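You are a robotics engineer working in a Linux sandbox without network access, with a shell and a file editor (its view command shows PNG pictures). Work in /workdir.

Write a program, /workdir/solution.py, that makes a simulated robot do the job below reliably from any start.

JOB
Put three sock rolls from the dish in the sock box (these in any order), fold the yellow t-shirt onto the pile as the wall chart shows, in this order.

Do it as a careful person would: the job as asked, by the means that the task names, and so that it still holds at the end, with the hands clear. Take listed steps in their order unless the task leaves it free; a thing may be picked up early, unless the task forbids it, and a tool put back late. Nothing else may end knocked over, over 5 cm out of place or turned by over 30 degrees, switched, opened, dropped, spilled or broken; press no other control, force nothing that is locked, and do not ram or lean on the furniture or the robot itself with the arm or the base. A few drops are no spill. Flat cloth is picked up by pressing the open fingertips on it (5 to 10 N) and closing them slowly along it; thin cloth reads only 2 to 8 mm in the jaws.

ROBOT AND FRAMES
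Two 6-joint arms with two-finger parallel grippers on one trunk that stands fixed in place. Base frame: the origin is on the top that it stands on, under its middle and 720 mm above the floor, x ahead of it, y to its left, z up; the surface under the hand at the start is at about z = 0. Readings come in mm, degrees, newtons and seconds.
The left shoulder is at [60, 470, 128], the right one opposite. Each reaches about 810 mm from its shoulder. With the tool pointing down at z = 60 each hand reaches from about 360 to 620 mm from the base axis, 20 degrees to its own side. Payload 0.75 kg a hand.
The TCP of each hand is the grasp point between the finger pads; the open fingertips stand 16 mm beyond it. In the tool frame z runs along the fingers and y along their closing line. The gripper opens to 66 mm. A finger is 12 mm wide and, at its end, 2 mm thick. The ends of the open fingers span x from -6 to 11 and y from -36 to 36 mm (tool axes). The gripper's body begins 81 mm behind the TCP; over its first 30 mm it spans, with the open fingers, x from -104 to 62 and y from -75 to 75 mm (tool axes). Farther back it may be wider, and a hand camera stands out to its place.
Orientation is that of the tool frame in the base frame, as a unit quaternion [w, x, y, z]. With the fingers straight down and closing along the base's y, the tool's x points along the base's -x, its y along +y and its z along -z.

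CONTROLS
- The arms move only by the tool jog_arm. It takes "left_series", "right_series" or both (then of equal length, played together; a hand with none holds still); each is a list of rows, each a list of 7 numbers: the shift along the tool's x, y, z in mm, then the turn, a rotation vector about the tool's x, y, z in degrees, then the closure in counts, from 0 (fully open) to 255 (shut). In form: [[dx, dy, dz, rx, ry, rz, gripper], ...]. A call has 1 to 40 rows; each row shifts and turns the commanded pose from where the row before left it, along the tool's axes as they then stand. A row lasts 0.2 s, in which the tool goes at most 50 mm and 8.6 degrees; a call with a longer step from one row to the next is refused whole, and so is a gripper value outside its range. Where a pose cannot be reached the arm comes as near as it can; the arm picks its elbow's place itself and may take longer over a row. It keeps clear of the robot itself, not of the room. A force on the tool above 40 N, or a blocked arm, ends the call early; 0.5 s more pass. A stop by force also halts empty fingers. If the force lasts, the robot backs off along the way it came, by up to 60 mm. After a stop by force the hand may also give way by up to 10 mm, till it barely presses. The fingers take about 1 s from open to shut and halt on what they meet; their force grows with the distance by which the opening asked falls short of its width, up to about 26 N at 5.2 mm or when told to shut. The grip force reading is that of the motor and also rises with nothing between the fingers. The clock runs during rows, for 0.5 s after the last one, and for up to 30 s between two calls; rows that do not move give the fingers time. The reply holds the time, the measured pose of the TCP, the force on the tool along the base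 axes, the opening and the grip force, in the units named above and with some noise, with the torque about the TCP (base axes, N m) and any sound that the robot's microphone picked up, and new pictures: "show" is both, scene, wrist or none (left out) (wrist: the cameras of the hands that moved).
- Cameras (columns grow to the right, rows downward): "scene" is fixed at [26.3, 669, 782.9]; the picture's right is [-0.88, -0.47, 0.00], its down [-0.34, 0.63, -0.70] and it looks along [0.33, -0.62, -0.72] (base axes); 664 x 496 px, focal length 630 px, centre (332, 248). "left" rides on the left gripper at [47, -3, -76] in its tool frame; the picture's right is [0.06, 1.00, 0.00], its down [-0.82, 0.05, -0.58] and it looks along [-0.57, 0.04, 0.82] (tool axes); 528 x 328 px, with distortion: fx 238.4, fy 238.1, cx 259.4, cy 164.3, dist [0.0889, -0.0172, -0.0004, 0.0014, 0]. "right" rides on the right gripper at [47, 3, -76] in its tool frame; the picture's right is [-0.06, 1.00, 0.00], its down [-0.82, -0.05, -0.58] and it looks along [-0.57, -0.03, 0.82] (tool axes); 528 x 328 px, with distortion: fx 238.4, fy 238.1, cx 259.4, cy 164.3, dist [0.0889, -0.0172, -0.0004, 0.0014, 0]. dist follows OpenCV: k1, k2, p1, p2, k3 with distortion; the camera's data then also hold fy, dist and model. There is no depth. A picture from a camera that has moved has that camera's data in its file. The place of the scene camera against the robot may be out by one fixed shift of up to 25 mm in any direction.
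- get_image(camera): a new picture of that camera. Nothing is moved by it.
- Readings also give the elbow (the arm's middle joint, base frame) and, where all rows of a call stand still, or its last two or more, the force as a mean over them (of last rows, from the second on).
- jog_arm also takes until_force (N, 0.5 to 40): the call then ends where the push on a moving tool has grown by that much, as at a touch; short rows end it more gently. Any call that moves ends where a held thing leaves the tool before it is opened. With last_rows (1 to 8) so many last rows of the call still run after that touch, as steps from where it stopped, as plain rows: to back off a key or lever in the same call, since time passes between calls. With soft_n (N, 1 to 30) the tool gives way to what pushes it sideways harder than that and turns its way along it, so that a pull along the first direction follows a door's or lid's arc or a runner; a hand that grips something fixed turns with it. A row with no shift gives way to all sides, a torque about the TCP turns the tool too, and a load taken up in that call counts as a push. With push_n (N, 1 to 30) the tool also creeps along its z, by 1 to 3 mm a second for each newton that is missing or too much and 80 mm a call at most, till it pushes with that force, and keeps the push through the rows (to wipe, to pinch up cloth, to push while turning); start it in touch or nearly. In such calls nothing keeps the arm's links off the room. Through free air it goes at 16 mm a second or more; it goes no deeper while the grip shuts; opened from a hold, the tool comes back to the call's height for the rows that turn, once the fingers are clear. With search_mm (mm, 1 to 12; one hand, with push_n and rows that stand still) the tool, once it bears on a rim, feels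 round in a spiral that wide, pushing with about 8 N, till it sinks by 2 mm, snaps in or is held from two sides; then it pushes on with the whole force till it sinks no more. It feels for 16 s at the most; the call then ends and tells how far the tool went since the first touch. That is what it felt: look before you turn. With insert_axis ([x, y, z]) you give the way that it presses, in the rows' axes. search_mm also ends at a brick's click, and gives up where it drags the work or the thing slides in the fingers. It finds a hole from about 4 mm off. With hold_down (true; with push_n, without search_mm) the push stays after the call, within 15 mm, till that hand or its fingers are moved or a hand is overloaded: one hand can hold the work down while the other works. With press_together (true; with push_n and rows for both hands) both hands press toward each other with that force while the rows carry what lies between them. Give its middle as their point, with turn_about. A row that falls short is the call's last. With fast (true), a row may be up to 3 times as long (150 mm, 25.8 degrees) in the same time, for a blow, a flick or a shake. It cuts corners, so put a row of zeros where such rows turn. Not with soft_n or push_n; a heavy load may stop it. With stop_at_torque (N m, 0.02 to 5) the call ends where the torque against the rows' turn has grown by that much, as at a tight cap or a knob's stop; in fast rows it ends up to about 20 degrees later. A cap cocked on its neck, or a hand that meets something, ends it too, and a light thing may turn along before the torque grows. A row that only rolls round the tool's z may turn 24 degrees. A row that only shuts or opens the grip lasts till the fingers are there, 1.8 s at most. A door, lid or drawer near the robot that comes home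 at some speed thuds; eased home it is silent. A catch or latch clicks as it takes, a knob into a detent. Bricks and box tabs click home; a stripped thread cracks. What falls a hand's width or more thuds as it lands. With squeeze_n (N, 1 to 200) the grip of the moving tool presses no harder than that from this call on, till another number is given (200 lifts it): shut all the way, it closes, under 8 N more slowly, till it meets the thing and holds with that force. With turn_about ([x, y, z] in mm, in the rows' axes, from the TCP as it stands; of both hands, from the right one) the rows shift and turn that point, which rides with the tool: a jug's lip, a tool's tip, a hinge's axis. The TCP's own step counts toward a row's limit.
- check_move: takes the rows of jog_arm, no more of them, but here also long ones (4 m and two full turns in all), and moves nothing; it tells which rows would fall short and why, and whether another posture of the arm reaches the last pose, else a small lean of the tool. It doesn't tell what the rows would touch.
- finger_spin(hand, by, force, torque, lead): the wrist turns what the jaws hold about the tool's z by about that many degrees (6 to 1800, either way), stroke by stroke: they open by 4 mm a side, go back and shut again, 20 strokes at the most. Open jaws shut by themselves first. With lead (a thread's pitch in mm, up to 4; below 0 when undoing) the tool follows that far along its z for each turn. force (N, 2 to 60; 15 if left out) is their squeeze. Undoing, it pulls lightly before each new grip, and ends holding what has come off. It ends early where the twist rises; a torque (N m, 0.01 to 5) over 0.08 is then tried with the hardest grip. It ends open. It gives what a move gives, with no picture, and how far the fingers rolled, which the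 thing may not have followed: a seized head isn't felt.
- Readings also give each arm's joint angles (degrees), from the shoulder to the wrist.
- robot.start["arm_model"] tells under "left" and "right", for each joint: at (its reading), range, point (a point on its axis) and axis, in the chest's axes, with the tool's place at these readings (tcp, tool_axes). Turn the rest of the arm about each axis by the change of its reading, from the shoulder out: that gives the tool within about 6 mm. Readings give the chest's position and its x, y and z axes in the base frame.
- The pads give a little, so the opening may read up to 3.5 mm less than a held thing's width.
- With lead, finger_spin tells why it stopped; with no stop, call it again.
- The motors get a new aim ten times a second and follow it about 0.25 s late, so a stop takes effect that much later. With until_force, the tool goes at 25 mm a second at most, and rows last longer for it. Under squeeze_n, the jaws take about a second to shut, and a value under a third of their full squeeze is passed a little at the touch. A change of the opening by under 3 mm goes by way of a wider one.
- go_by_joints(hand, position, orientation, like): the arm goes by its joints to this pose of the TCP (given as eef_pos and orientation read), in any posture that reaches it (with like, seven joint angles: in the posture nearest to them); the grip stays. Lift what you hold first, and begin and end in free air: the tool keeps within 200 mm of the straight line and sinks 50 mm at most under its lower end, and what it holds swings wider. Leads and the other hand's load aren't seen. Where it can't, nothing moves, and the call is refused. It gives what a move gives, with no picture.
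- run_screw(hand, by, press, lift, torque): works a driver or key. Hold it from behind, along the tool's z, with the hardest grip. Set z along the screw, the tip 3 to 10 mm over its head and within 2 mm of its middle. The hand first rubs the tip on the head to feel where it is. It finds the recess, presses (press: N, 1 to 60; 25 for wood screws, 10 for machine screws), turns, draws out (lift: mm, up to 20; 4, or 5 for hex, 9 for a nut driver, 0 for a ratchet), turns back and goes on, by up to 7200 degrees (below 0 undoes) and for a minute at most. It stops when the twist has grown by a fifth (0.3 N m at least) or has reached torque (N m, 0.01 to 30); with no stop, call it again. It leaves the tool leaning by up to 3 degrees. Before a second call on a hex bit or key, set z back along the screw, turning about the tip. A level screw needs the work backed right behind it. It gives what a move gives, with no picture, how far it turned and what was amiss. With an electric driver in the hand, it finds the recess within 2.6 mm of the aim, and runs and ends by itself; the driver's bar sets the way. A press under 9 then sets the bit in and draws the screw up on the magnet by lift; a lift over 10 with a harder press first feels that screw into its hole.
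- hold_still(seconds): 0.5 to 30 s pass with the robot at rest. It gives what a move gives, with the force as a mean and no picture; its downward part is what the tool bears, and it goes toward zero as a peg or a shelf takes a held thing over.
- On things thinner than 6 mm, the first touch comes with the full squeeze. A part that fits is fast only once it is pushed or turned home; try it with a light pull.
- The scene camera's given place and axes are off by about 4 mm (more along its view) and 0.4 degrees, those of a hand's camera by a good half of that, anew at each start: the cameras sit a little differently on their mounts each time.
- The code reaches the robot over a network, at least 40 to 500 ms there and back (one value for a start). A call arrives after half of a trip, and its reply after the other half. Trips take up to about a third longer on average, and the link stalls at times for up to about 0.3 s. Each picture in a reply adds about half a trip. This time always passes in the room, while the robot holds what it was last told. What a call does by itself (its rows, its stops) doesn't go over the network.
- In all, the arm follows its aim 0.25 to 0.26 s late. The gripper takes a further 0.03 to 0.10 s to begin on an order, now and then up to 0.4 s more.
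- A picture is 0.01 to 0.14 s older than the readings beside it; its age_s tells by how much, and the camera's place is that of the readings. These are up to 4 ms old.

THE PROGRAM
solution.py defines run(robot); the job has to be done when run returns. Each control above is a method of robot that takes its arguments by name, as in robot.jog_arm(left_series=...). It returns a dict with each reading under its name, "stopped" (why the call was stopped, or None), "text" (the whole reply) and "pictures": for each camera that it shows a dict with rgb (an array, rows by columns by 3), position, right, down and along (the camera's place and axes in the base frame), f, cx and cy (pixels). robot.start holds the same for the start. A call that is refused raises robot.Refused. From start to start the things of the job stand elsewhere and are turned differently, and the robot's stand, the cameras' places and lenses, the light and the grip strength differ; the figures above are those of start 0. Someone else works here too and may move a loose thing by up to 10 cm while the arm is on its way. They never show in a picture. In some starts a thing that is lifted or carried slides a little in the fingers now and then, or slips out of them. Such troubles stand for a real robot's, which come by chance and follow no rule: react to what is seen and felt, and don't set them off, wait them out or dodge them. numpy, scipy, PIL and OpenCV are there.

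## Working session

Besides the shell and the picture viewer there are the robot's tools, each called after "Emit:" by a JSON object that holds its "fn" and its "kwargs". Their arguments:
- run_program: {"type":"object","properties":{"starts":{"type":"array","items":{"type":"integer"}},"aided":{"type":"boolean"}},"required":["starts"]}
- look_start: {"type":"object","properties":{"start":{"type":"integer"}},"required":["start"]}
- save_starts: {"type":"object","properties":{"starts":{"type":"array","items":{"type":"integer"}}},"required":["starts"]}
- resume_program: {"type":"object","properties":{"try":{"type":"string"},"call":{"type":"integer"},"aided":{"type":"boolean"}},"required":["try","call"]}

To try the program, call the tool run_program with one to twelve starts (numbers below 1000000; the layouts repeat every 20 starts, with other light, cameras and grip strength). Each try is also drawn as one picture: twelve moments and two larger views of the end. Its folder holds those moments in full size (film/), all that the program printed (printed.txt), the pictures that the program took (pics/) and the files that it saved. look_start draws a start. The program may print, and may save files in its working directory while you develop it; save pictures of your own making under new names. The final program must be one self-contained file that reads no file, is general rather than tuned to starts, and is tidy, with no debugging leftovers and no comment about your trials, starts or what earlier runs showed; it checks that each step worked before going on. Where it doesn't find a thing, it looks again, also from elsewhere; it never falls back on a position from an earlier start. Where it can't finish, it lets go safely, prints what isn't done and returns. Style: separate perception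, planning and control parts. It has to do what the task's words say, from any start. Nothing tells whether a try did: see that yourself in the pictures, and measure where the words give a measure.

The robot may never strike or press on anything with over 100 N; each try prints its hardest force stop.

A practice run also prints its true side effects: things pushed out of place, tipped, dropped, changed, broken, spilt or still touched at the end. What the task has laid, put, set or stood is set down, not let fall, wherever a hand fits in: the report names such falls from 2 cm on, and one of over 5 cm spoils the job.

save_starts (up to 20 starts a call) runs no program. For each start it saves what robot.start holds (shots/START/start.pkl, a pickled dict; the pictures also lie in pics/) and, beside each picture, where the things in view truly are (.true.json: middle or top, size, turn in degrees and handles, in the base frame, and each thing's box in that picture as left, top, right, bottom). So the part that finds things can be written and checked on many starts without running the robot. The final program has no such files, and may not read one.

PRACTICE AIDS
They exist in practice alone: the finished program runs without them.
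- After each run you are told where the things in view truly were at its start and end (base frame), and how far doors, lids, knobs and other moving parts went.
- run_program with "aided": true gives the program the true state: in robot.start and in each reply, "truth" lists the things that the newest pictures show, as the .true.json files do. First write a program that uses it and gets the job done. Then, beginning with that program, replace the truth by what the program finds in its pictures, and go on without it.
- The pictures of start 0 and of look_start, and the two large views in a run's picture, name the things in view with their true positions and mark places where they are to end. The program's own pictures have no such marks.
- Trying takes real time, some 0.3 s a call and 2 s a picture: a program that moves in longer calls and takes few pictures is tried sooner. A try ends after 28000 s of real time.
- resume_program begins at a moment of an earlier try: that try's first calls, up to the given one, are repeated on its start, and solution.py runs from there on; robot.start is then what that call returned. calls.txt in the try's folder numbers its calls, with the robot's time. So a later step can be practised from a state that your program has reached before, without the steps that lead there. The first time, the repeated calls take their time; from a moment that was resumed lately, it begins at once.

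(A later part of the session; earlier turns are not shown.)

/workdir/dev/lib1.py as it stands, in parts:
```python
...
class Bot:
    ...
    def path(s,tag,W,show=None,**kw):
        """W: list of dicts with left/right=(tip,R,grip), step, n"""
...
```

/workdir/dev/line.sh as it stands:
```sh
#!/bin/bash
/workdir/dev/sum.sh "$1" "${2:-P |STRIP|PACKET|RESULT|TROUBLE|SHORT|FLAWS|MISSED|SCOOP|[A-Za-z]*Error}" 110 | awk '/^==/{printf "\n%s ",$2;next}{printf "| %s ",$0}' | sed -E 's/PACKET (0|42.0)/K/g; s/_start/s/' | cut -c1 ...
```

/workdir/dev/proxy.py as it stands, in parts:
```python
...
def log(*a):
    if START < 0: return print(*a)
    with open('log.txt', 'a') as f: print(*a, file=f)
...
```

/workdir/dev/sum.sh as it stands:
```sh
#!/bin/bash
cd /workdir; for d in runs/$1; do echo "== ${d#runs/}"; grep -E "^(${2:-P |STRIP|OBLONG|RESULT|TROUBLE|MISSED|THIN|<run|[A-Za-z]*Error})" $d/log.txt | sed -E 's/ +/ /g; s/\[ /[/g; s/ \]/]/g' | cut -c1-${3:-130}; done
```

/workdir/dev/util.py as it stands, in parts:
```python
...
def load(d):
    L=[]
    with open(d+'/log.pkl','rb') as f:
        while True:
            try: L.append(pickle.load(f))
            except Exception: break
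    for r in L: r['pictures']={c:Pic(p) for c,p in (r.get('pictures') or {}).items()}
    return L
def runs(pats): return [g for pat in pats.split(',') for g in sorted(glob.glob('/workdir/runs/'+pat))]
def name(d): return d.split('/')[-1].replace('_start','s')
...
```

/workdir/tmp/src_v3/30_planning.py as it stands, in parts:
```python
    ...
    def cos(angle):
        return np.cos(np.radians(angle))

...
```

```bash
cd /workdir && cat dev/proxy.py
```

```text
# ===== dev logging =====
import os, sys, time, pickle, traceback
np.set_printoptions(precision=1, suppress=True, linewidth=220)
cv2.setNumThreads(1)
START = int(re.findall(r'start(\d+)', os.getcwd())[-1]) if 'start' in os.getcwd() else -1
def log(*a):
    if START < 0: return print(*a)
    with open('log.txt', 'a') as f: print(*a, file=f)
class Proxy:
    me = None
    def __init__(s, robot):
        s.r, s.n, s.t0, s.truth, s.rig = robot, 0, time.time(), {}, None
        s.Refused = robot.Refused; s.start = robot.start; Proxy.me = s
        if 'left_width' not in s.start: s.start = robot.hold_still(seconds=0.5); s.n = 1
        s.last = s.start; s.rec('start', s.start)
    def tag(s):
        f = sys._getframe(2); names = []
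        while f and len(names) < 2:
            n = f.f_code.co_name
            if n not in ('jog', 'run', 'look_from') and n[0] not in '<_' and not (n == 'look' and 'hand' in f.f_locals): names.append(n)
            f = f.f_back
        return '.'.join(names[::-1])
    def rec(s, tag, r, rows=0):
        d = {k: v for k, v in {**{k: v for k, v in s.last.items() if k not in ('pictures', 'truth')}, **r}.items() if k != 'arm_model'}; d['tag'] = tag; d['n'] = s.n
        d['pictures'] = {c: dict(p, rgb=cv2.imencode('.png' if c != 'scene' else '.jpg', p['rgb'])[1]) for c, p in (r.get('pictures') or {}).items()}
        if s.rig: d['offsets'] = {h.name: h.arm.offsets.copy() for h in s.rig.hands}; d['aim'] = {h.name: (h.joints.copy(), h.sense.copy(), h.gap) for h in s.rig.hands}
        for t in r.get('truth') or []: s.truth[t['name']] = t
        with open('log.pkl', 'ab') as f: pickle.dump(d, f)
        out = []
        if 'left_width' in r:
            s.last = r
            for h in (s.rig.hands if s.rig else []):
                h.reading = r; out.append(f"| {h.name[0]} {h.tip.round().astype(int)} e{(h.tip - h.aim.tip).round().astype(int)} F{h.force.round().astype(int)} w{h.width}")
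        log(s.n, tag, f"r{rows} t{r.get('time_s')} real{time.time() - s.t0:.0f}" if out else '', (r.get('stopped') or '')[:70], *out); s.n += 1
    def jog_arm(s, **k):
        r = s.r.jog_arm(**k); s.rec(s.tag(), r, len(k.get('left_series') or k['right_series'])); return r
    def get_image(s, **k):
        r = s.r.get_image(**k); s.rec(s.tag() + ' img', r); return r
    def hold_still(s, **k):
        r = s.r.hold_still(**k); s.rec(s.tag(), r); return r
def snap(tag, cam='scene'):
    s = Proxy.me; r = s.r.get_image(camera=cam); s.rec('snap ' + tag, r)
    S = s.truth.get('small yellow t-shirt')
    if S and any(t['name'] == S['name'] for t in r.get('truth') or []): log('    truth', np.array(S['own_corners'] + [S['neck']]).astype(int).tolist(), 'top', S['top_z'], 'c', S['centre'])
_init = Rig.__init__
def _rig_init(self, robot): _init(self, robot); robot.rig = self
Rig.__init__ = _rig_init
_run = run
def run(robot):
    try: _run(Proxy(robot))
    except Exception: log(traceback.format_exc()); print(traceback.format_exc().splitlines()[-1][:150])
```

```bash
cd /workdir && dev/line.sh '023_*' 'P' 100; python3 dev/show.py '023_start802,023_start890,023_start979,023_start868' 4 0.9 'cropp:snap (drag|end)'
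```

```text
023s1010 | P 0 (28, 22, -6) 28 
023s1034 | P 0 (15, 10, 8) 20 | K [225.6 180.4 10. 98.6 41.9 30.3 3.1 -2.] | K [216.1 189.1 8. 91.9 
023s802 | P 0 (28, 0, -6) 35 | K [222.5 189.9 10.9 97.2 46. 28.7 3. 2.] | K [219.9 200.1 13.4 94.6 4
023s825 | P 0 (0, 22, -6) 28 | K [209.4 183.2 13.9 97.9 50.6 27.4 1.5 -14.] | K [208.6 191.5 18.2 95
023s847 | P 0 (28, 22, -6) 20 | K [232.5 190.5 16. 95.9 35.1 21.8 3.2 8.] | K [219.2 196.2 11.7 87.9
023s868 | P 0 (15, 10, 8) 35 | K [224.6 183.7 13.7 98.7 46. 27.4 3.7 -10.] | K [211.1 190.6 8.3 92.5
023s890 | P 0 (28, 0, -6) 28 | K [219.1 197.7 17.2 97.3 49.9 26.6 3.3 14.] | K [212.4 203.1 8. 92.8 
023s914 | P 0 (0, 22, -6) 20 | K [217.3 192.6 10.2 96.2 36. 28.5 3.6 -16.] | K [206. 196.4 6.4 97.6 
023s935 | P 0 (28, 22, -6) 35 | K [231.3 180.7 15.1 97.8 35.9 27. 3.2 8.] | K [210.5 186.3 15. 89.6 
023s957 | P 0 (15, 10, 8) 28 | K [218.6 194. 11.1 97.3 40. 25.7 3.2 -4.] | K [209.2 198. 9.4 94.2 47
023s979 | P 0 (28, 0, -6) 20 | K [225.5 190.8 12.1 96.3 43.5 27.8 3. -8.] | K [211.7 195.7 17.8 87.6
023s982 | P 0 (0, 22, -6) 35 | K [226.9 200.4 10.5 95.8 35.8 27.3 2.7 -12.] | K [211.6 203.9 22.8 93

16
```

View /workdir/tmp/m.png

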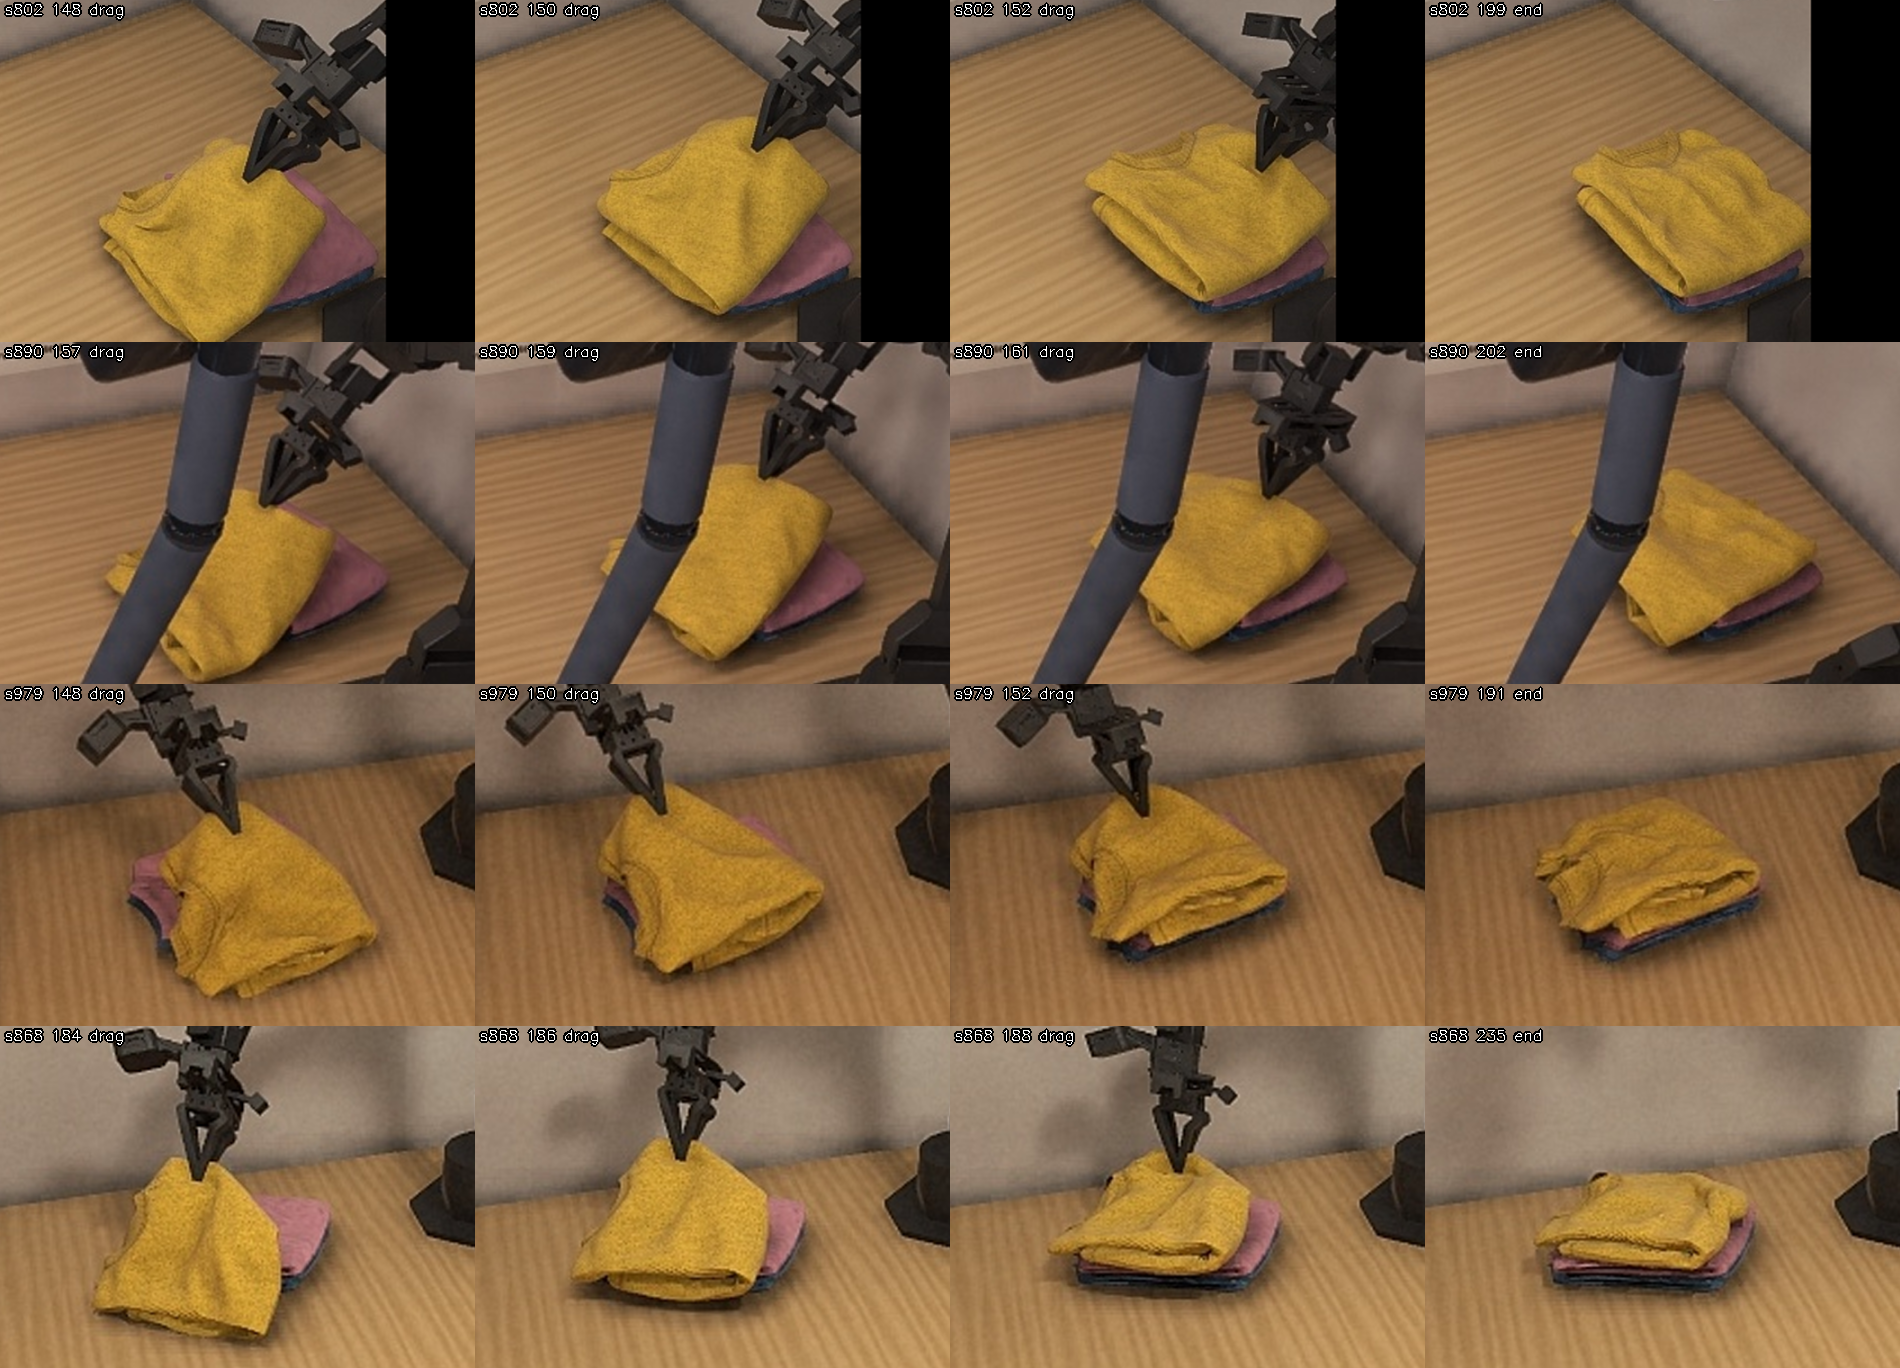

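```bash
cd /workdir && python3 - <<'E'
import sys; sys.path.insert(0,'dev')
from util import *
first=True
for d in runs('021_*,022_*,023_*'):
    L=load(d)
    T={}
    for r in L:
        for t in r.get('truth') or []: T[t['name']]=t
    y=T['small yellow t-shirt']
    if first:
        for k,t in T.items():
            if 'shirt' in k or 'tee' in k: print(t)
        first=False
    K=re.findall(r'^PACKET (.*)',open(d+'/log.txt').read(),re.M)
    print(name(d),y.get('size'),y.get('turn'),y.get('top_z'),K[0] if K else '', K[-1] if K else '')
E
```

```text
{'name': 'small yellow t-shirt', 'centre': [207.0, -90.0, 14.0], 'corners': [[295.0, 7.0, 17.0], [104.0, 2.0, 13.0], [115.0, -190.0, 13.0], [301.0, -182.0, 15.0]], 'top_z': 40.0, 'own_corners': [[108.0, -149.0, 8.0], [114.0, -50.0, 17.0], [236.0, -50.0, 20.0], [205.0, -134.0, 5.0]], 'lies_open': 0.28, 'neck': [100.0, -84.0, 11.0]}
{'name': 'folded pink t-shirt', 'centre': [282.0, -434.0, 31.0], 'size': [189.0, 229.0, 21.0], 'yaw': -93.0, 'tilt': 0, 'foot_top_z': [21.0, 42.0]}
{'name': 'folded blue t-shirt', 'centre': [287.0, -448.0, 10.0], 'size': [189.0, 229.0, 21.0], 'yaw': -97.0, 'tilt': 0, 'foot_top_z': [-2.0, 22.0]}
021s482 None None 40.0  
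021s505 None None 77.0 0 [211.  179.1  10.8  99.2  42.   33.6   2.9  -2. ] 42.0 [205.6 186.   14.3  98.2  38.   29.4   2.6  -4. ]
021s527 None None 32.0 0 [212.3 184.    9.3  98.4  32.   21.1   2.8   4. ] 42.0 [201.3 195.1  13.3  97.3  39.7  25.2   3.1  -6. ]
021s548 None None 48.0  
021s570 None None 76.0 0 [214.1 186.5   8.7  98.5  38.9  30.    2.   -4. ] 42.0 [208.1 196.8   8.4  97.6  38.   30.7   2.7 -12. ]
021s594 None None 44.0 0 [208.5 182.9   7.8  98.6  39.9  30.1   3.2   0. ] 42.0 [205.1 185.9  11.7  97.1  36.   28.4   2.8  -4. ]
021s615 None None 43.0 0 [212.7 184.4   5.4  98.1  43.7  28.    3.   -4. ] 42.0 [205.9 189.8  10.7  98.3  34.   26.2   2.7  -4. ]
021s637 None None 30.0 0 [208.3 197.7   8.1  98.2  35.8  26.1   1.8   2. ] 42.0 [204.4 204.1  10.   96.6  30.   24.    2.3  -4. ]
021s659 None None 31.0 0 [212.2 185.8   8.   98.3  36.   26.6   2.   -8. ] 42.0 [209.3 196.3  10.5  96.4  35.8  26.5   3.1 -12. ]
021s668 None None 33.0 0 [207.3 183.4   9.8  99.2  43.9  30.    1.7  -2. ] 42.0 [202.2 188.4  12.3  97.7  35.9  27.1   2.9  -4. ]
021s694 None None 43.0 0 [211.8 185.1  11.5  97.5  40.   30.6   3.7   4. ] 42.0 [205.3 189.4  13.   97.   38.   28.5   2.7  -2. ]
021s719 None None 77.0 0 [201.  173.2   4.3 100.8  36.   28.    2.5 -16. ] 42.0 [199.5 181.6   6.3  99.5  37.6  29.    3.1 -16. ]
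022s722 None None 78.0 0 [225.5 199.9   7.6  96.   38.   26.4   3.3  -8. ] 42.0 [214.1 204.   11.9  95.3  34.   24.4   3.1 -18. ]
022s727 None None 76.0 0 [225.9 180.6  15.4  96.8  36.   24.    3.9  12. ] 42.0 [215.3 180.3   9.4  96.   31.7  24.1   2.6   6. ]
022s730 None None 77.0 0 [228.4 192.5   8.1  96.7  47.4  25.4   2.7 -16. ] 42.0 [227.3 194.7  12.9  95.9  36.   26.2   2.7   0. ]
022s745 None None 75.0 0 [226.4 183.9  13.4  97.5  41.   28.4   3.7   2. ] 42.0 [220.7 186.5   8.4  98.6  34.   27.9   3.4  -2. ]
022s748 None None 73.0 0 [227.6 205.5   9.5  95.9  31.4  22.    2.9  -2. ] 42.0 [220.  200.9   9.3  97.   33.9  25.3   3.4   2. ]
022s754 None None 77.0 0 [230.2 198.8  11.1  97.   47.9  28.7   1.4  -6. ] 42.0 [220.9 200.2  11.6  95.1  35.9  27.    2.2   0. ]
022s775 None None 72.0 0 [225.5 189.8  12.8  96.9  40.   26.    3.1  -4. ] 42.0 [222.4 199.5  11.6  96.7  31.9  23.6   3.1  -4. ]
022s777 None None 39.0 0 [235.9 215.5  13.1  92.4  40.   24.9   2.4  -4. ] 0 [235.9 215.5  13.1  92.4  40.   24.9   2.4  -4. ]
022s779 None None 79.0 0 [231.5 179.6   8.2  96.1  47.2  27.8   2.8  -8. ] 42.0 [224.3 187.4   8.1  92.9  40.   28.8   2.4  -6. ]
022s782 None None 76.0 0 [225.2 197.7  12.2  95.7  46.   26.8   2.9 -22. ] 42.0 [222.7 190.1  14.3  95.6  36.   27.7   3.  -20. ]
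022s788 None None 79.0 0 [227.2 176.2  12.8  98.2  41.7  24.4   3.2   6. ] 42.0 [215.2 179.5  11.6  97.4  36.   28.7   2.5   4. ]
022s790 None None 77.0 0 [227.  195.8  13.4  95.7  37.1  26.1   2.9 -16. ] 42.0 [213.6 200.    9.9  91.6  37.9  26.    1.9 -24. ]
023s1010 None None 41.0  
023s1034 None None 81.0 0 [225.6 180.4  10.   98.6  41.9  30.3   3.1  -2. ] 42.0 [220.6 186.2  11.1  93.3  37.4  27.9   3.4  -8. ]
023s802 None None 74.0 0 [222.5 189.9  10.9  97.2  46.   28.7   3.    2. ] 42.0 [221.2 200.9  12.   94.4  34.   25.7   3.1 -10. ]
023s825 None None 82.0 0 [209.4 183.2  13.9  97.9  50.6  27.4   1.5 -14. ] 42.0 [208.5 193.9  16.3  95.4  38.   28.3   2.2  -4. ]
023s847 None None 77.0 0 [232.5 190.5  16.   95.9  35.1  21.8   3.2   8. ] 42.0 [216.  198.7   5.   92.7  34.   25.2   2.9   2. ]
023s868 None None 84.0 0 [224.6 183.7  13.7  98.7  46.   27.4   3.7 -10. ] 42.0 [214.4 192.3   8.2  93.6  37.7  28.    0.6 -24. ]
023s890 None None 77.0 0 [219.1 197.7  17.2  97.3  49.9  26.6   3.3  14. ] 42.0 [213.6 205.5   9.2  92.7  32.5  21.6   3.4  10. ]
023s914 None None 82.0 0 [217.3 192.6  10.2  96.2  36.   28.5   3.6 -16. ] 42.0 [206.  196.4   6.4  97.6  38.   28.5   3.6 -20. ]
023s935 None None 81.0 0 [231.3 180.7  15.1  97.8  35.9  27.    3.2   8. ] 42.0 [219.4 183.8   9.9  94.1  36.6  28.2   2.4   0. ]
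023s957 None None 74.0 0 [218.6 194.   11.1  97.3  40.   25.7   3.2  -4. ] 42.0 [212.9 195.7   7.5  96.1  33.9  26.    1.7  -4. ]
023s979 None None 80.0 0 [225.5 190.8  12.1  96.3  43.5  27.8   3.   -8. ] 42.0 [213.5 197.8  10.4  90.4  38.   29.3   1.9 -10. ]
023s982 None None 74.0 0 [226.9 200.4  10.5  95.8  35.8  27.3   2.7 -12. ] 42.0 [215.4 203.   10.6  95.9  30.   24.    0.3  18. ]
```

```bash
cd /workdir && cat > dev/true.py <<'E'
"""true.py runs: the report's rectangle of the yellow shirt against the pink one"""
import sys; sys.path.insert(0,'/workdir/dev')
from util import *
for d in runs(sys.argv[1]):
    L=load(d); T={}
    for r in L:
        for t in r.get('truth') or []: T[t['name']]=t
    y=T['small yellow t-shirt']; p=T['folded pink t-shirt']; a=np.radians(p['yaw']+90)
    R=np.array([[np.cos(a),np.sin(a)],[-np.sin(a),np.cos(a)]]); C=(np.array(y['corners'])[:,:2]-p['centre'][:2])@R.T
    e=[C[1]-C[0],C[2]-C[1],C[3]-C[2],C[0]-C[3]]; e.sort(key=lambda v:-abs(v[0]))
    K=re.findall(r'^PACKET (.*)',open(d+'/log.txt').read(),re.M); Rr=re.findall(r'^RESULT (.*)',open(d+'/log.txt').read(),re.M)
    if K: print(name(d),np.array([np.linalg.norm(v) for v in e]).round(),C.round().astype(int).tolist(),y['lies_open'],K[-1][4:24],Rr[-1:] )
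E
python3 dev/true.py '021_*,022_*,023_*'
```

```text
021s505 [187. 185. 173. 195.] [[86, 107], [-100, 87], [-94, -86], [92, -88]] 0.26  [205.6 186.   14.3  ['[ 6.2 -1.7  0.2]']
021s527 [325. 400. 213. 128.] [[-72, 596], [-194, 422], [33, 190], [141, 258]] 0.53  [201.3 195.1  13.3  ['[12.5  4.2  3. ]']
021s570 [193. 183. 198. 185.] [[80, 110], [-103, 92], [-99, -93], [95, -88]] 0.29  [208.1 196.8   8.4  ['[2.2 1.7 3.5]']
021s594 [378. 327. 181.  57.] [[-133, 546], [-284, 446], [22, 224], [49, 274]] 0.39  [205.1 185.9  11.7  ['[10.1  0.5  4.4]']
021s615 [338. 276. 315. 407.] [[215, 549], [57, 277], [318, 62], [469, 440]] 0.67  [205.9 189.8  10.7  ['[ 8.5 -1.5  1.9]']
021s637 [434. 316. 276. 329.] [[-106, 555], [-410, 467], [-310, 153], [77, 349]] 0.86  [204.4 204.1  10.   ['[13.4 -4.7 -1. ]']
021s659 [330. 338. 384. 303.] [[257, 503], [-62, 589], [-169, 306], [127, 141]] 0.86  [209.3 196.3  10.5  ['[ 6.2 -4.2  4.2]']
021s668 [385. 373. 312. 318.] [[-76, 532], [-438, 402], [-322, 112], [31, 232]] 0.91  [202.2 188.4  12.3  ['[8.2 1.3 2.8]']
021s694 [176. 356.  48. 349.] [[-154, 546], [-171, 197], [5, 182], [-115, 518]] 0.33  [205.3 189.4  13.   ['[-6.5  5.8  4. ]']
021s719 [196. 184. 172. 195.] [[93, 100], [-102, 81], [-93, -91], [91, -95]] 0.26  [199.5 181.6   6.3  ['[ 1.7 -3.6  3.6]']
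022s722 [210. 187. 190. 170.] [[107, 81], [-103, 93], [-89, -97], [98, -89]] 0.3  [214.1 204.   11.9  ['[6.8 0.9 0.6 0. ]']
022s727 [217. 190. 156. 173.] [[-112, 86], [-100, -87], [89, -70], [104, 86]] 0.27  [215.3 180.3   9.4  ['[-1.6 -0.9 -1.4  0. ]']
022s730 [222. 210. 192. 156.] [[102, 99], [-107, 116], [-115, -76], [106, -57]] 0.31  [227.3 194.7  12.9  ['[-2.9  3.8 -2.   0. ]']
022s745 [205. 205. 185. 178.] [[-97, 112], [-111, -72], [94, -82], [107, 95]] 0.29  [220.7 186.5   8.4  ['[ 2.4  7.2 -3.7  0. ]']
022s748 [214. 192. 187. 202.] [[-111, 117], [-100, -84], [92, -85], [102, 102]] 0.32  [220.  200.9   9.3  ['[2.  1.1 4.1 0. ]']
022s754 [209. 154. 204. 192.] [[-97, 106], [-105, -85], [47, -107], [112, 86]] 0.31  [220.9 200.2  11.6  ['[ 1.1 -1.7 -7.8 44. ]']
022s775 [204. 200. 197. 196.] [[98, 108], [-102, 107], [-104, -88], [100, -89]] 0.31  [222.4 199.5  11.6  ['[3.8 2.8 0.1 0. ]']
022s777 [227. 227. 182. 199.] [[-219, 463], [-215, 264], [12, 275], [7, 456]] 0.35 35.9 215.5  13.1  92 []
022s779 [210. 176. 186. 186.] [[111, 98], [-99, 110], [-114, -75], [62, -82]] 0.28  [224.3 187.4   8.1  ['[   2.3    4.5   -3.5 1184. ]']
022s782 [210. 192. 144. 197.] [[-99, 118], [-99, -80], [91, -55], [109, 88]] 0.29  [222.7 190.1  14.3  ['[  1.8   3.9  -6.6 300. ]']
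022s788 [208. 186. 177. 165.] [[-117, 88], [-92, -87], [93, -67], [91, 98]] 0.27  [215.2 179.5  11.6  ['[-5.   3.   0.8 64. ]']
022s790 [215. 147. 176. 187.] [[117, 69], [-95, 104], [-88, -83], [58, -97]] 0.28  [213.6 200.    9.9  ['[ 10.8   1.4   1.8 348. ]']
023s1034 [212. 178. 192. 170.] [[-94, 101], [-87, -69], [85, -115], [117, 75]] 0.28  [220.6 186.2  11.1  ['[  7.   -5.2  -8.9 404. ]']
023s802 [224. 210. 159. 187.] [[-105, 95], [-99, -92], [124, -70], [105, 89]] 0.31  [221.2 200.9  12.   ['[ 9.4  1.4 -0.8  0. ]']
023s825 [188. 185. 177. 196.] [[-86, 122], [-107, -73], [78, -80], [100, 96]] 0.28  [208.5 193.9  16.3  ['[  7.2  -3.4  -6.  244. ]']
023s847 [218. 171. 180. 187.] [[-86, 107], [-95, -79], [74, -110], [127, 62]] 0.3  [216.  198.7   5.   ['[  5.6 -12.7 -12.7 364. ]']
023s868 [212. 197. 170. 153.] [[-92, 100], [-102, -53], [88, -105], [117, 63]] 0.28  [214.4 192.3   8.2  ['[  6.7  -3.8  -8.7 136. ]']
023s890 [193. 194. 221. 168.] [[103, 122], [-89, 138], [-84, -83], [107, -46]] 0.31  [213.6 205.5   9.2  ['[ 15.2   9.6  -0.6 552. ]']
023s914 [214. 191. 167. 191.] [[-79, 110], [-103, -79], [85, -112], [127, 49]] 0.29  [206.  196.4   6.4  ['[  9.5  -3.3  -9.2 360. ]']
023s935 [216. 183. 179. 172.] [[134, 67], [-79, 107], [-89, -65], [90, -106]] 0.28  [219.4 183.8   9.9  ['[ 15.   -1.1 -10.6 768. ]']
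023s957 [202. 186. 174. 199.] [[-71, 124], [-95, -74], [86, -114], [119, 58]] 0.29  [212.9 195.7   7.5  ['[ 11.3  -1.  -14.9 436. ]']
023s979 [204. 168. 188. 169.] [[110, 68], [-92, 94], [-68, -92], [101, -101]] 0.28  [213.5 197.8  10.4  ['[  13.7   -5.1   -1.  1208. ]']
023s982 [213. 186. 175. 197.] [[-81, 113], [-109, -82], [75, -112], [124, 56]] 0.31  [215.4 203.   10.6  ['[ 8.8 -0.1 -9.6 64. ]']
```

```bash
cd /workdir && ls dev tmp/src_v* && grep -n "def " dev/x*.py dev/t*.py 2>/dev/null | head -80; python3 - <<'E'
import sys; sys.path.insert(0,'dev')
from util import *
L=load('runs/022_start779')
for r in L[60:131]: print(r['n'],r['tag'][-32:],end=' | ')
E
```

```text
dev:
clip.py
ed.py
fake.py
fit.py
fold1.py
fold2.py
jumps.py
kin.py
last.sh
lib0.py
lib1.py
lib3.py
lib4.py
line.sh
masks.py
mkset.py
mont.py
pilechk.py
prof.py
proxy.py
r1.py
relief.py
res.py
show.py
stages.py
stages2.py
strips.py
sum.sh
tops.sh
true.py
util.py
widths.py
x1.py
x2.py
x3.py
x4.py
x5.py
x6.py
x7.py
x8.py
x9.py
x_none.py
x_survey.py

tmp/src_v1:
00_head.py
10_geometry.py
20_perception.py
30_planning.py
40_control.py
50_job.py

tmp/src_v2:
00_head.py
10_geometry.py
20_perception.py
30_planning.py
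40_control.py
50_job.py

tmp/src_v3:
00_head.py
10_geometry.py
20_perception.py
30_planning.py
40_control.py
50_job.py

tmp/src_v4:
00_head.py
10_geometry.py
20_perception.py
30_planning.py
40_control.py
50_job.py

tmp/src_v5:
00_head.py
10_geometry.py
20_perception.py
30_planning.py
40_control.py
50_job.py

tmp/src_v6:
00_head.py
10_geometry.py
20_perception.py
30_planning.py
40_control.py
50_job.py
dev/x1.py:2:def edge_arc(job,plan,fold,ztop=14):
dev/x1.py:10:def sleeves(job,S):
dev/x1.py:12:    def at(v,u,z,pitch=28): return {h:h.arm.pose(S.point(v,0,z)+u*out[h],heading(-out[h]),pitch) for h in H}
dev/x1.py:33:def sides(job,S):
dev/x1.py:40:def hem_up(job,S):
dev/x1.py:50:def carry(job,F):
dev/x1.py:69:def run(robot):
dev/x2.py:2:def side_pose(arm,tip,inward,tilt,camera,roll=0.0):
dev/x2.py:6:def edge_fold(job,plan,goal,z,stroke):
dev/x2.py:15:def sides(job,S):
dev/x2.py:23:def strip(job,S):
dev/x2.py:26:def scoop(job,edges,camera,tilt,gap,inside,share,z=0):
dev/x2.py:29:    def at(d,h,g): return {H:side_pose(H.arm,at_height(p,z+h+s*g/2)+i*(d+c*g/2)-drift[H],i,tilt,camera) for H,(p,i) in edges.items()}
dev/x2.py:35:def pat(job,h,spots,yaw,z=0):
dev/x2.py:40:def roll_over(job,out,path,u,camera,tag):
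dev/x2.py:47:def release(job,out,gap=24):
dev/x2.py:50:def hem_up(job,F):
dev/x2.py:56:def packet(job,F):
dev/x2.py:58:def turn_over(job,F,x):
dev/x2.py:70:def fit_packet(job,G):
dev/x2.py:72:def drag(job,G):
dev/x2.py:84:def result(job):
dev/x3.py:2:def cheat_face(job,shirt):
dev/x3.py:6:def side_pose(arm,tip,inward,tilt,camera,roll=0.0):
dev/x3.py:10:def edge_fold(job,hand,plan,goal,z,stroke):
dev/x3.py:18:def sides(job,S):
dev/x3.py:25:def strip(job,S):
dev/x3.py:28:def scoop(job,edges,camera,tilt,gap,depth,z=0):
dev/x3.py:30:    def at(d,h,g): return {H:side_pose(H.arm,at_height(p,z+h+s*g/2)+i*(d+c*g/2)-drift[H],i,tilt,camera) for H,(p,i) in edges.items()}
dev/x3.py:37:def release(job,out,gap=24,far=24):
dev/x3.py:40:def roll_over(job,out,path,u,camera,tag):
dev/x3.py:46:def end_over(job,out,path,u,way,tag):
dev/x3.py:52:def hem_up(job,F):
dev/x3.py:65:def fit_packet(job,yaw):
dev/x3.py:67:def spin(job,G,goal):
dev/x3.py:75:def turn_over(job,G,x):
dev/x3.py:91:def room(tip,tilt):
dev/x3.py:93:def drag(job,G):
dev/x3.py:108:def result(job):
dev/x3.py:112:def fold(job,S):
dev/x3.py:116:def run(robot):
dev/x4.py:1:def run(robot):
dev/x4.py:6:    def go(v,z,lean): return {h:h.arm.pose(f+G.along*v+UP*z+out[h]*(U+1),yaws[h],30,sg[h]*lean) for h in H}
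dev/x5.py:2:def cheat_face(job,shirt):
dev/x5.py:6:def fold_in(job,hand,shirt,plan,z,half):
dev/x5.py:19:def sides(job,S):
dev/x5.py:24:def hem_up(job,F):
dev/x5.py:26:    def plan(h):
dev/x5.py:34:def spin(job,B,goal):
dev/x5.py:42:def hold_sides(job,hands,G,v,camera,back=0):
dev/x5.py:51:def turn_over(job,B,goal):
dev/x5.py:61:def drag(job,B):
dev/x5.py:70:def result(job):
dev/x5.py:74:def fold(job,S):
dev/x5.py:76:def finish(job,B):
dev/x5.py:82:def run(robot):
dev/x6.py:2:def cheat_face(job,shirt):
dev/x6.py:6:def fold_in(job,hand,shirt,plan,z,half):
dev/x6.py:19:def sides(job,S):
dev/x6.py:24:def hem_up(job,F):
dev/x6.py:26:    def plan(h):
dev/x6.py:34:def spin(job,B,goal):
dev/x6.py:42:def hold_sides(job,hands,G,v,camera,back=0):
dev/x6.py:51:def turn_over(job,B,goal):
dev/x6.py:61:def drag(job,B):
dev/x6.py:69:def result(job):
dev/x6.py:73:def collar_over(job,F,Ls):
dev/x6.py:75:    def plan(h):
dev/x6.py:84:def stereo(job,G,z):
dev/x6.py:87:def fold(job,S):
dev/x6.py:89:def finish(job,B):
dev/x6.py:95:def begin(robot,socks=False):
dev/x6.py:104:def run(robot):
dev/x7.py:1:def pat(job,K):
dev/x7.py:6:def run(robot):
dev/x8.py:2:def limit(robot,job,n):
dev/x8.py:4:    def look():
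dev/x8.py:8:def result(job,pile):
dev/x8.py:10:def run(robot):
dev/x9.py:1:def run(robot):
60 look.look img | 61 snap look | 62 spread.is_face_up | 63 spread.is_face_up img | 64 approach.settle | 65 fold_in.take img | 66 take.pinch | 67 take.pinch | 68 fold_in.take | 69 fold_sides.fold_in | 70 fold_sides.fold_in img | 71 fold_sides.fold_in | 72 fold_sides.fold_in img | 73 fold_sides.fold_in | 74 approach.settle | 75 fold_in.take img | 76 take.pinch | 77 take.pinch | 78 fold_in.take | 79 fold_sides.fold_in | 80 fold_sides.fold_in img | 81 fold_sides.fold_in | 82 fold_sides.fold_in img | 83 fold_sides.fold_in | 84 take.make_room_for | 85 approach.settle | 86 fold_in.take img | 87 take.pinch | 88 take.pinch | 89 fold_in.take | 90 fold_sides.fold_in | 91 fold_sides.fold_in img | 92 fold_sides.fold_in | 93 approach.settle | 94 fold_in.take img | 95 take.pinch | 96 pinch.press | 97 take.pinch | 98 fold_in.take | 99 fold_sides.fold_in | 100 fold_sides.fold_in img | 101 fold_sides.fold_in | 102 look.look | 103 look.look img | 104 look.look img | 105 snap look | 106 approach.settle | 107 fold_in_half.take img | 108 fold_in_half.take img | 109 take.pinch | 110 pinch.press | 111 take.pinch | 112 fold_in_half.take | 113 fold_and_stack.fold_in_half | 114 snap rolled | 115 fold_in_half.withdraw | 116 look.look | 117 look.look img | 118 look.look img | 119 snap look | 120 fold_and_stack.find_pile | 121 fold_and_stack.find_pile img | 122 fold_and_stack.find_pile | 123 fold_and_stack.find_pile img | 124 approach.settle | 125 approach.settle | 126 line_up.slide | 127 look.look | 128 look.look img | 129 look.look img | 130 snap look | 
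```

```bash
cd /workdir && sed -n 40,68p dev/x1.py; sed -n 24,60p dev/x6.py; cat dev/ed.py
```

```text
def hem_up(job,S):
    rig=job.rig; H=job.hands
    F,g=job.cloth.fit(S,outline_points([(0,0),(0,92),(400,92)],[(415,0),(428,55)])); a,c=F.local(job.cloth.outline)
    log('strip',F.origin,F.yaw,g.mean(),'len',a.min(),a.max(),[(v,c[abs(a-v)<6].min().round(),c[abs(a-v)<6].max().round()) for v in(15,100,200,300,385)])
    out={h:side_of(F,h) for h in H}
    p=job.take(lambda c:{h:Pinch(c.exit(F.point(40)+58*out[h],-F.along),-F.along,*P['hem'],30) for h in H})
    A={h:arc(h.aim.tip,at_height(h.aim.tip+F.along*(400-2*p[h].depth),P['zrel']),.72,10) for h in H}
    m=rig.motion(H)
    for i in range(10): m.line({h:h.arm.pose(A[h][i],heading(-out[h]),30) for h in H},step=35)
    m.run(); snap('hem'); rig.let_go({h:11*F.along for h in H},sweep=3); job.look(); return F
def carry(job,F):
    rig=job.rig; h=rig.right; pile=job.pile.frame
    F,g=job.cloth.fit(F,outline_points([(203,0),(203,92),(400,92)],[(415,0),(428,55)])); a,c=F.local(job.cloth.outline); log('packet',a.min(),a.max(),c.min(),c.max())
    rig.look_from({h:top_pose(h.arm,F.point(315,0,20),380)})
    p=job.take(lambda c:{h:Pinch(F.point(417),F.along,*P['collar'],0)},hover=90)[h]
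    yaw=h.attitude[0]; s=h.aim.tip; L=a.max()-a.min()-11-p.depth
    m=rig.motion([h])
    for t in np.radians([20,40,60,80]): m.line({h:h.arm.pose(s-F.along*L*(1-np.cos(t))+UP*L*np.sin(t),yaw)},step=30)
    m.line({h:h.arm.pose(s-F.along*L*.9+UP*(L+85),yaw)},step=30).run(); snap('hang')
    yaw2=yaw+pile.yaw+180-F.yaw; e=job.pile.length/2-8-p.depth; s0=e-L-22
    m=rig.motion([h]).swing({h:h.arm.pose(pile.point(s0,0,L+95),yaw2)}).rest(3).run(); snap('over')
    m=rig.motion([h]).line({h:h.arm.pose(pile.point(s0,0,L+50),yaw2)})
    for t in np.radians([15,30,45]): m.line({h:h.arm.pose(pile.point(s0+(L+22)*np.sin(t),0,60+(L-10)*np.cos(t)),yaw2)},step=25)
    m.run(); snap('mid'); m=rig.motion([h])
    for t in np.radians([60,75,90]): m.line({h:h.arm.pose(pile.point(s0+(L+22)*np.sin(t),0,60+(L-10)*np.cos(t)),yaw2)},step=25)
    m.run(); snap('down'); rig.let_go({h:13*pile.along},sweep=3,gap=28)
    v,=rig.look_from({h:top_pose(h.arm,pile.point(0,0,40),400)}); snap('end')
    b=find_block(v,'yellow',46,60); log('RESULT',b and (np.array(pile.local(b.frame.origin)),wrap(b.frame.yaw-pile.yaw,180),b[1:]))
    rig.look_from({rig.left:viewing_pose(rig.left.arm,pile.point(0,0,50),400,-80,28)})
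def hem_up(job,F):
    rig=job.rig; H=job.hands; out={h:side_of(F,h) for h in H}
    def plan(h):
        e=job.cloth.exit(F.point(25),out[h]); return edge_pinch(job.cloth.exit(e-20*out[h],-F.along),-F.along,28)
    job.take(H,plan); u=length(H[0].tip-H[1].tip)/2+2; pitch={h:h.attitude[1] for h in H}
    start=(H[0].aim.tip+H[1].aim.tip)/2; v=HEM_PLACE-22; mid=sum(job.cloth.exit(F.point(v),out[h]) for h in H)/2; m=rig.motion(H)
    for k,p in enumerate(arc(start,at_height(mid,44),.85,10)):
        m.line({h:h.arm.pose(p+u*out[h],heading(-out[h]),pitch[h],-h.side*np.sign(F.along[0])*3*max(0,k-4)) for h in H},step=35)
    m.run(); snap('hem'); log('att',pitch.values(),[np.array(h.attitude).round() for h in H])
    rig.withdraw({h:F.along for h in H},30,34); job.look(); return find_oblong(job.cloth,F.yaw)[0]
def spin(job,B,goal):
    rig=job.rig; h=rig.right; G=B.frame; by=wrap(goal.yaw-G.yaw); by+=np.clip(by/2,-8,8); yaw=h.arm.azimuth(G.origin)-by/2
    at=lambda t,z:{h:h.arm.pose(G.origin+t*(goal.origin-G.origin)+z*UP,yaw+t*by)}
    rig.approach(at(0,75)); rig.motion([h]).line(at(0,P['spinz']),step=14).rest().run(); m=rig.motion([h])
    for t in np.arange(1,13)/12:
        m.line(at(t,P['spinz']),touching=True)
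        if t in(.5,1): m.run(); m=rig.motion([h])
    m.line(at(1,80),step=25).run(); job.look(); return find_oblong(job.cloth,long_axis(job.cloth,G.yaw+.85*by))[0]
def hold_sides(job,hands,G,v,camera,back=0):
    rig=job.rig; todo=list(hands)
    for k in range(3):
        rig.scoop({h:(job.cloth.exit(G.point(v-back*k),side_of(G,h)),-side_of(G,h)) for h in todo},camera,P['depth']+5*k); [rig.look(h) for h in todo]
        rig.motion(todo).line({h:side_pose(h.arm,at_height(h.tip,20),-side_of(G,h),40,camera) for h in todo}).rest(1).run(keep_hold=False)
        todo=[h for h in todo if h.width<5.6]
        if not todo: return
        log('THIN',[h.name for h in todo]); rig.withdraw({h:side_of(G,h) for h in todo},24,24)
    raise StepFailed('not all layers')
def turn_over(job,B,goal):
    rig=job.rig; H=job.hands; G=B.frame; v=B.length/2-(SHIRT_LENGTH-HEM_PLACE+20)
    hold_sides(job,H,G,v,-G.along,10)
    mid=(H[0].tip+H[1].tip)/2; v,c=G.local(mid); hinge=Frame(G.point(6-B.length/2,c),G.yaw+180); R=v+B.length/2-6; m=rig.motion(H)
    u=abs(G.local(H[0].tip)[1]-c)+P['taut']; dv={h:G.local(h.tip)[0]-v for h in H}
    paths={h:turning_path(hinge,Frame(goal.point(-105),goal.yaw),R+dv[h]) for h in H}
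    for k,legs in enumerate(zip(*paths.values())):
        m.line({h:side_pose(h.arm,F.point(a,u*h.side,z),-F.across*h.side,tilt,F.along,roll) for h,(F,a,z,tilt,roll) in zip(H,legs)},step=35)
        if k in(4,9): m.run(); snap('turn'); log('tilt',[np.degrees(np.arccos(-h.aim.axes[2,2])).round() for h in H]); m=rig.motion(H)
    rig.withdraw({h:goal.across*h.side for h in H},24,24); job.look(); return find_oblong(job.cloth,goal.yaw)[0]
def sub(f,a,b,n=1):
    t=open(f).read(); assert a in t,(f,a); open(f,'w').write(t.replace(a,b,n))
def cut(f,a,b,new):
    t=open(f).read(); i=t.index(a); j=t.index(b,i) if b else len(t); open(f,'w').write(t[:i]+new+t[j:])
def add(f,new): open(f,'a').write(new)
H,G,P,L,C,J=['/workdir/src/'+n for n in('00_head.py','10_geometry.py','20_perception.py','30_planning.py','40_control.py','50_job.py')]
X='/workdir/dev/x3.py'
```

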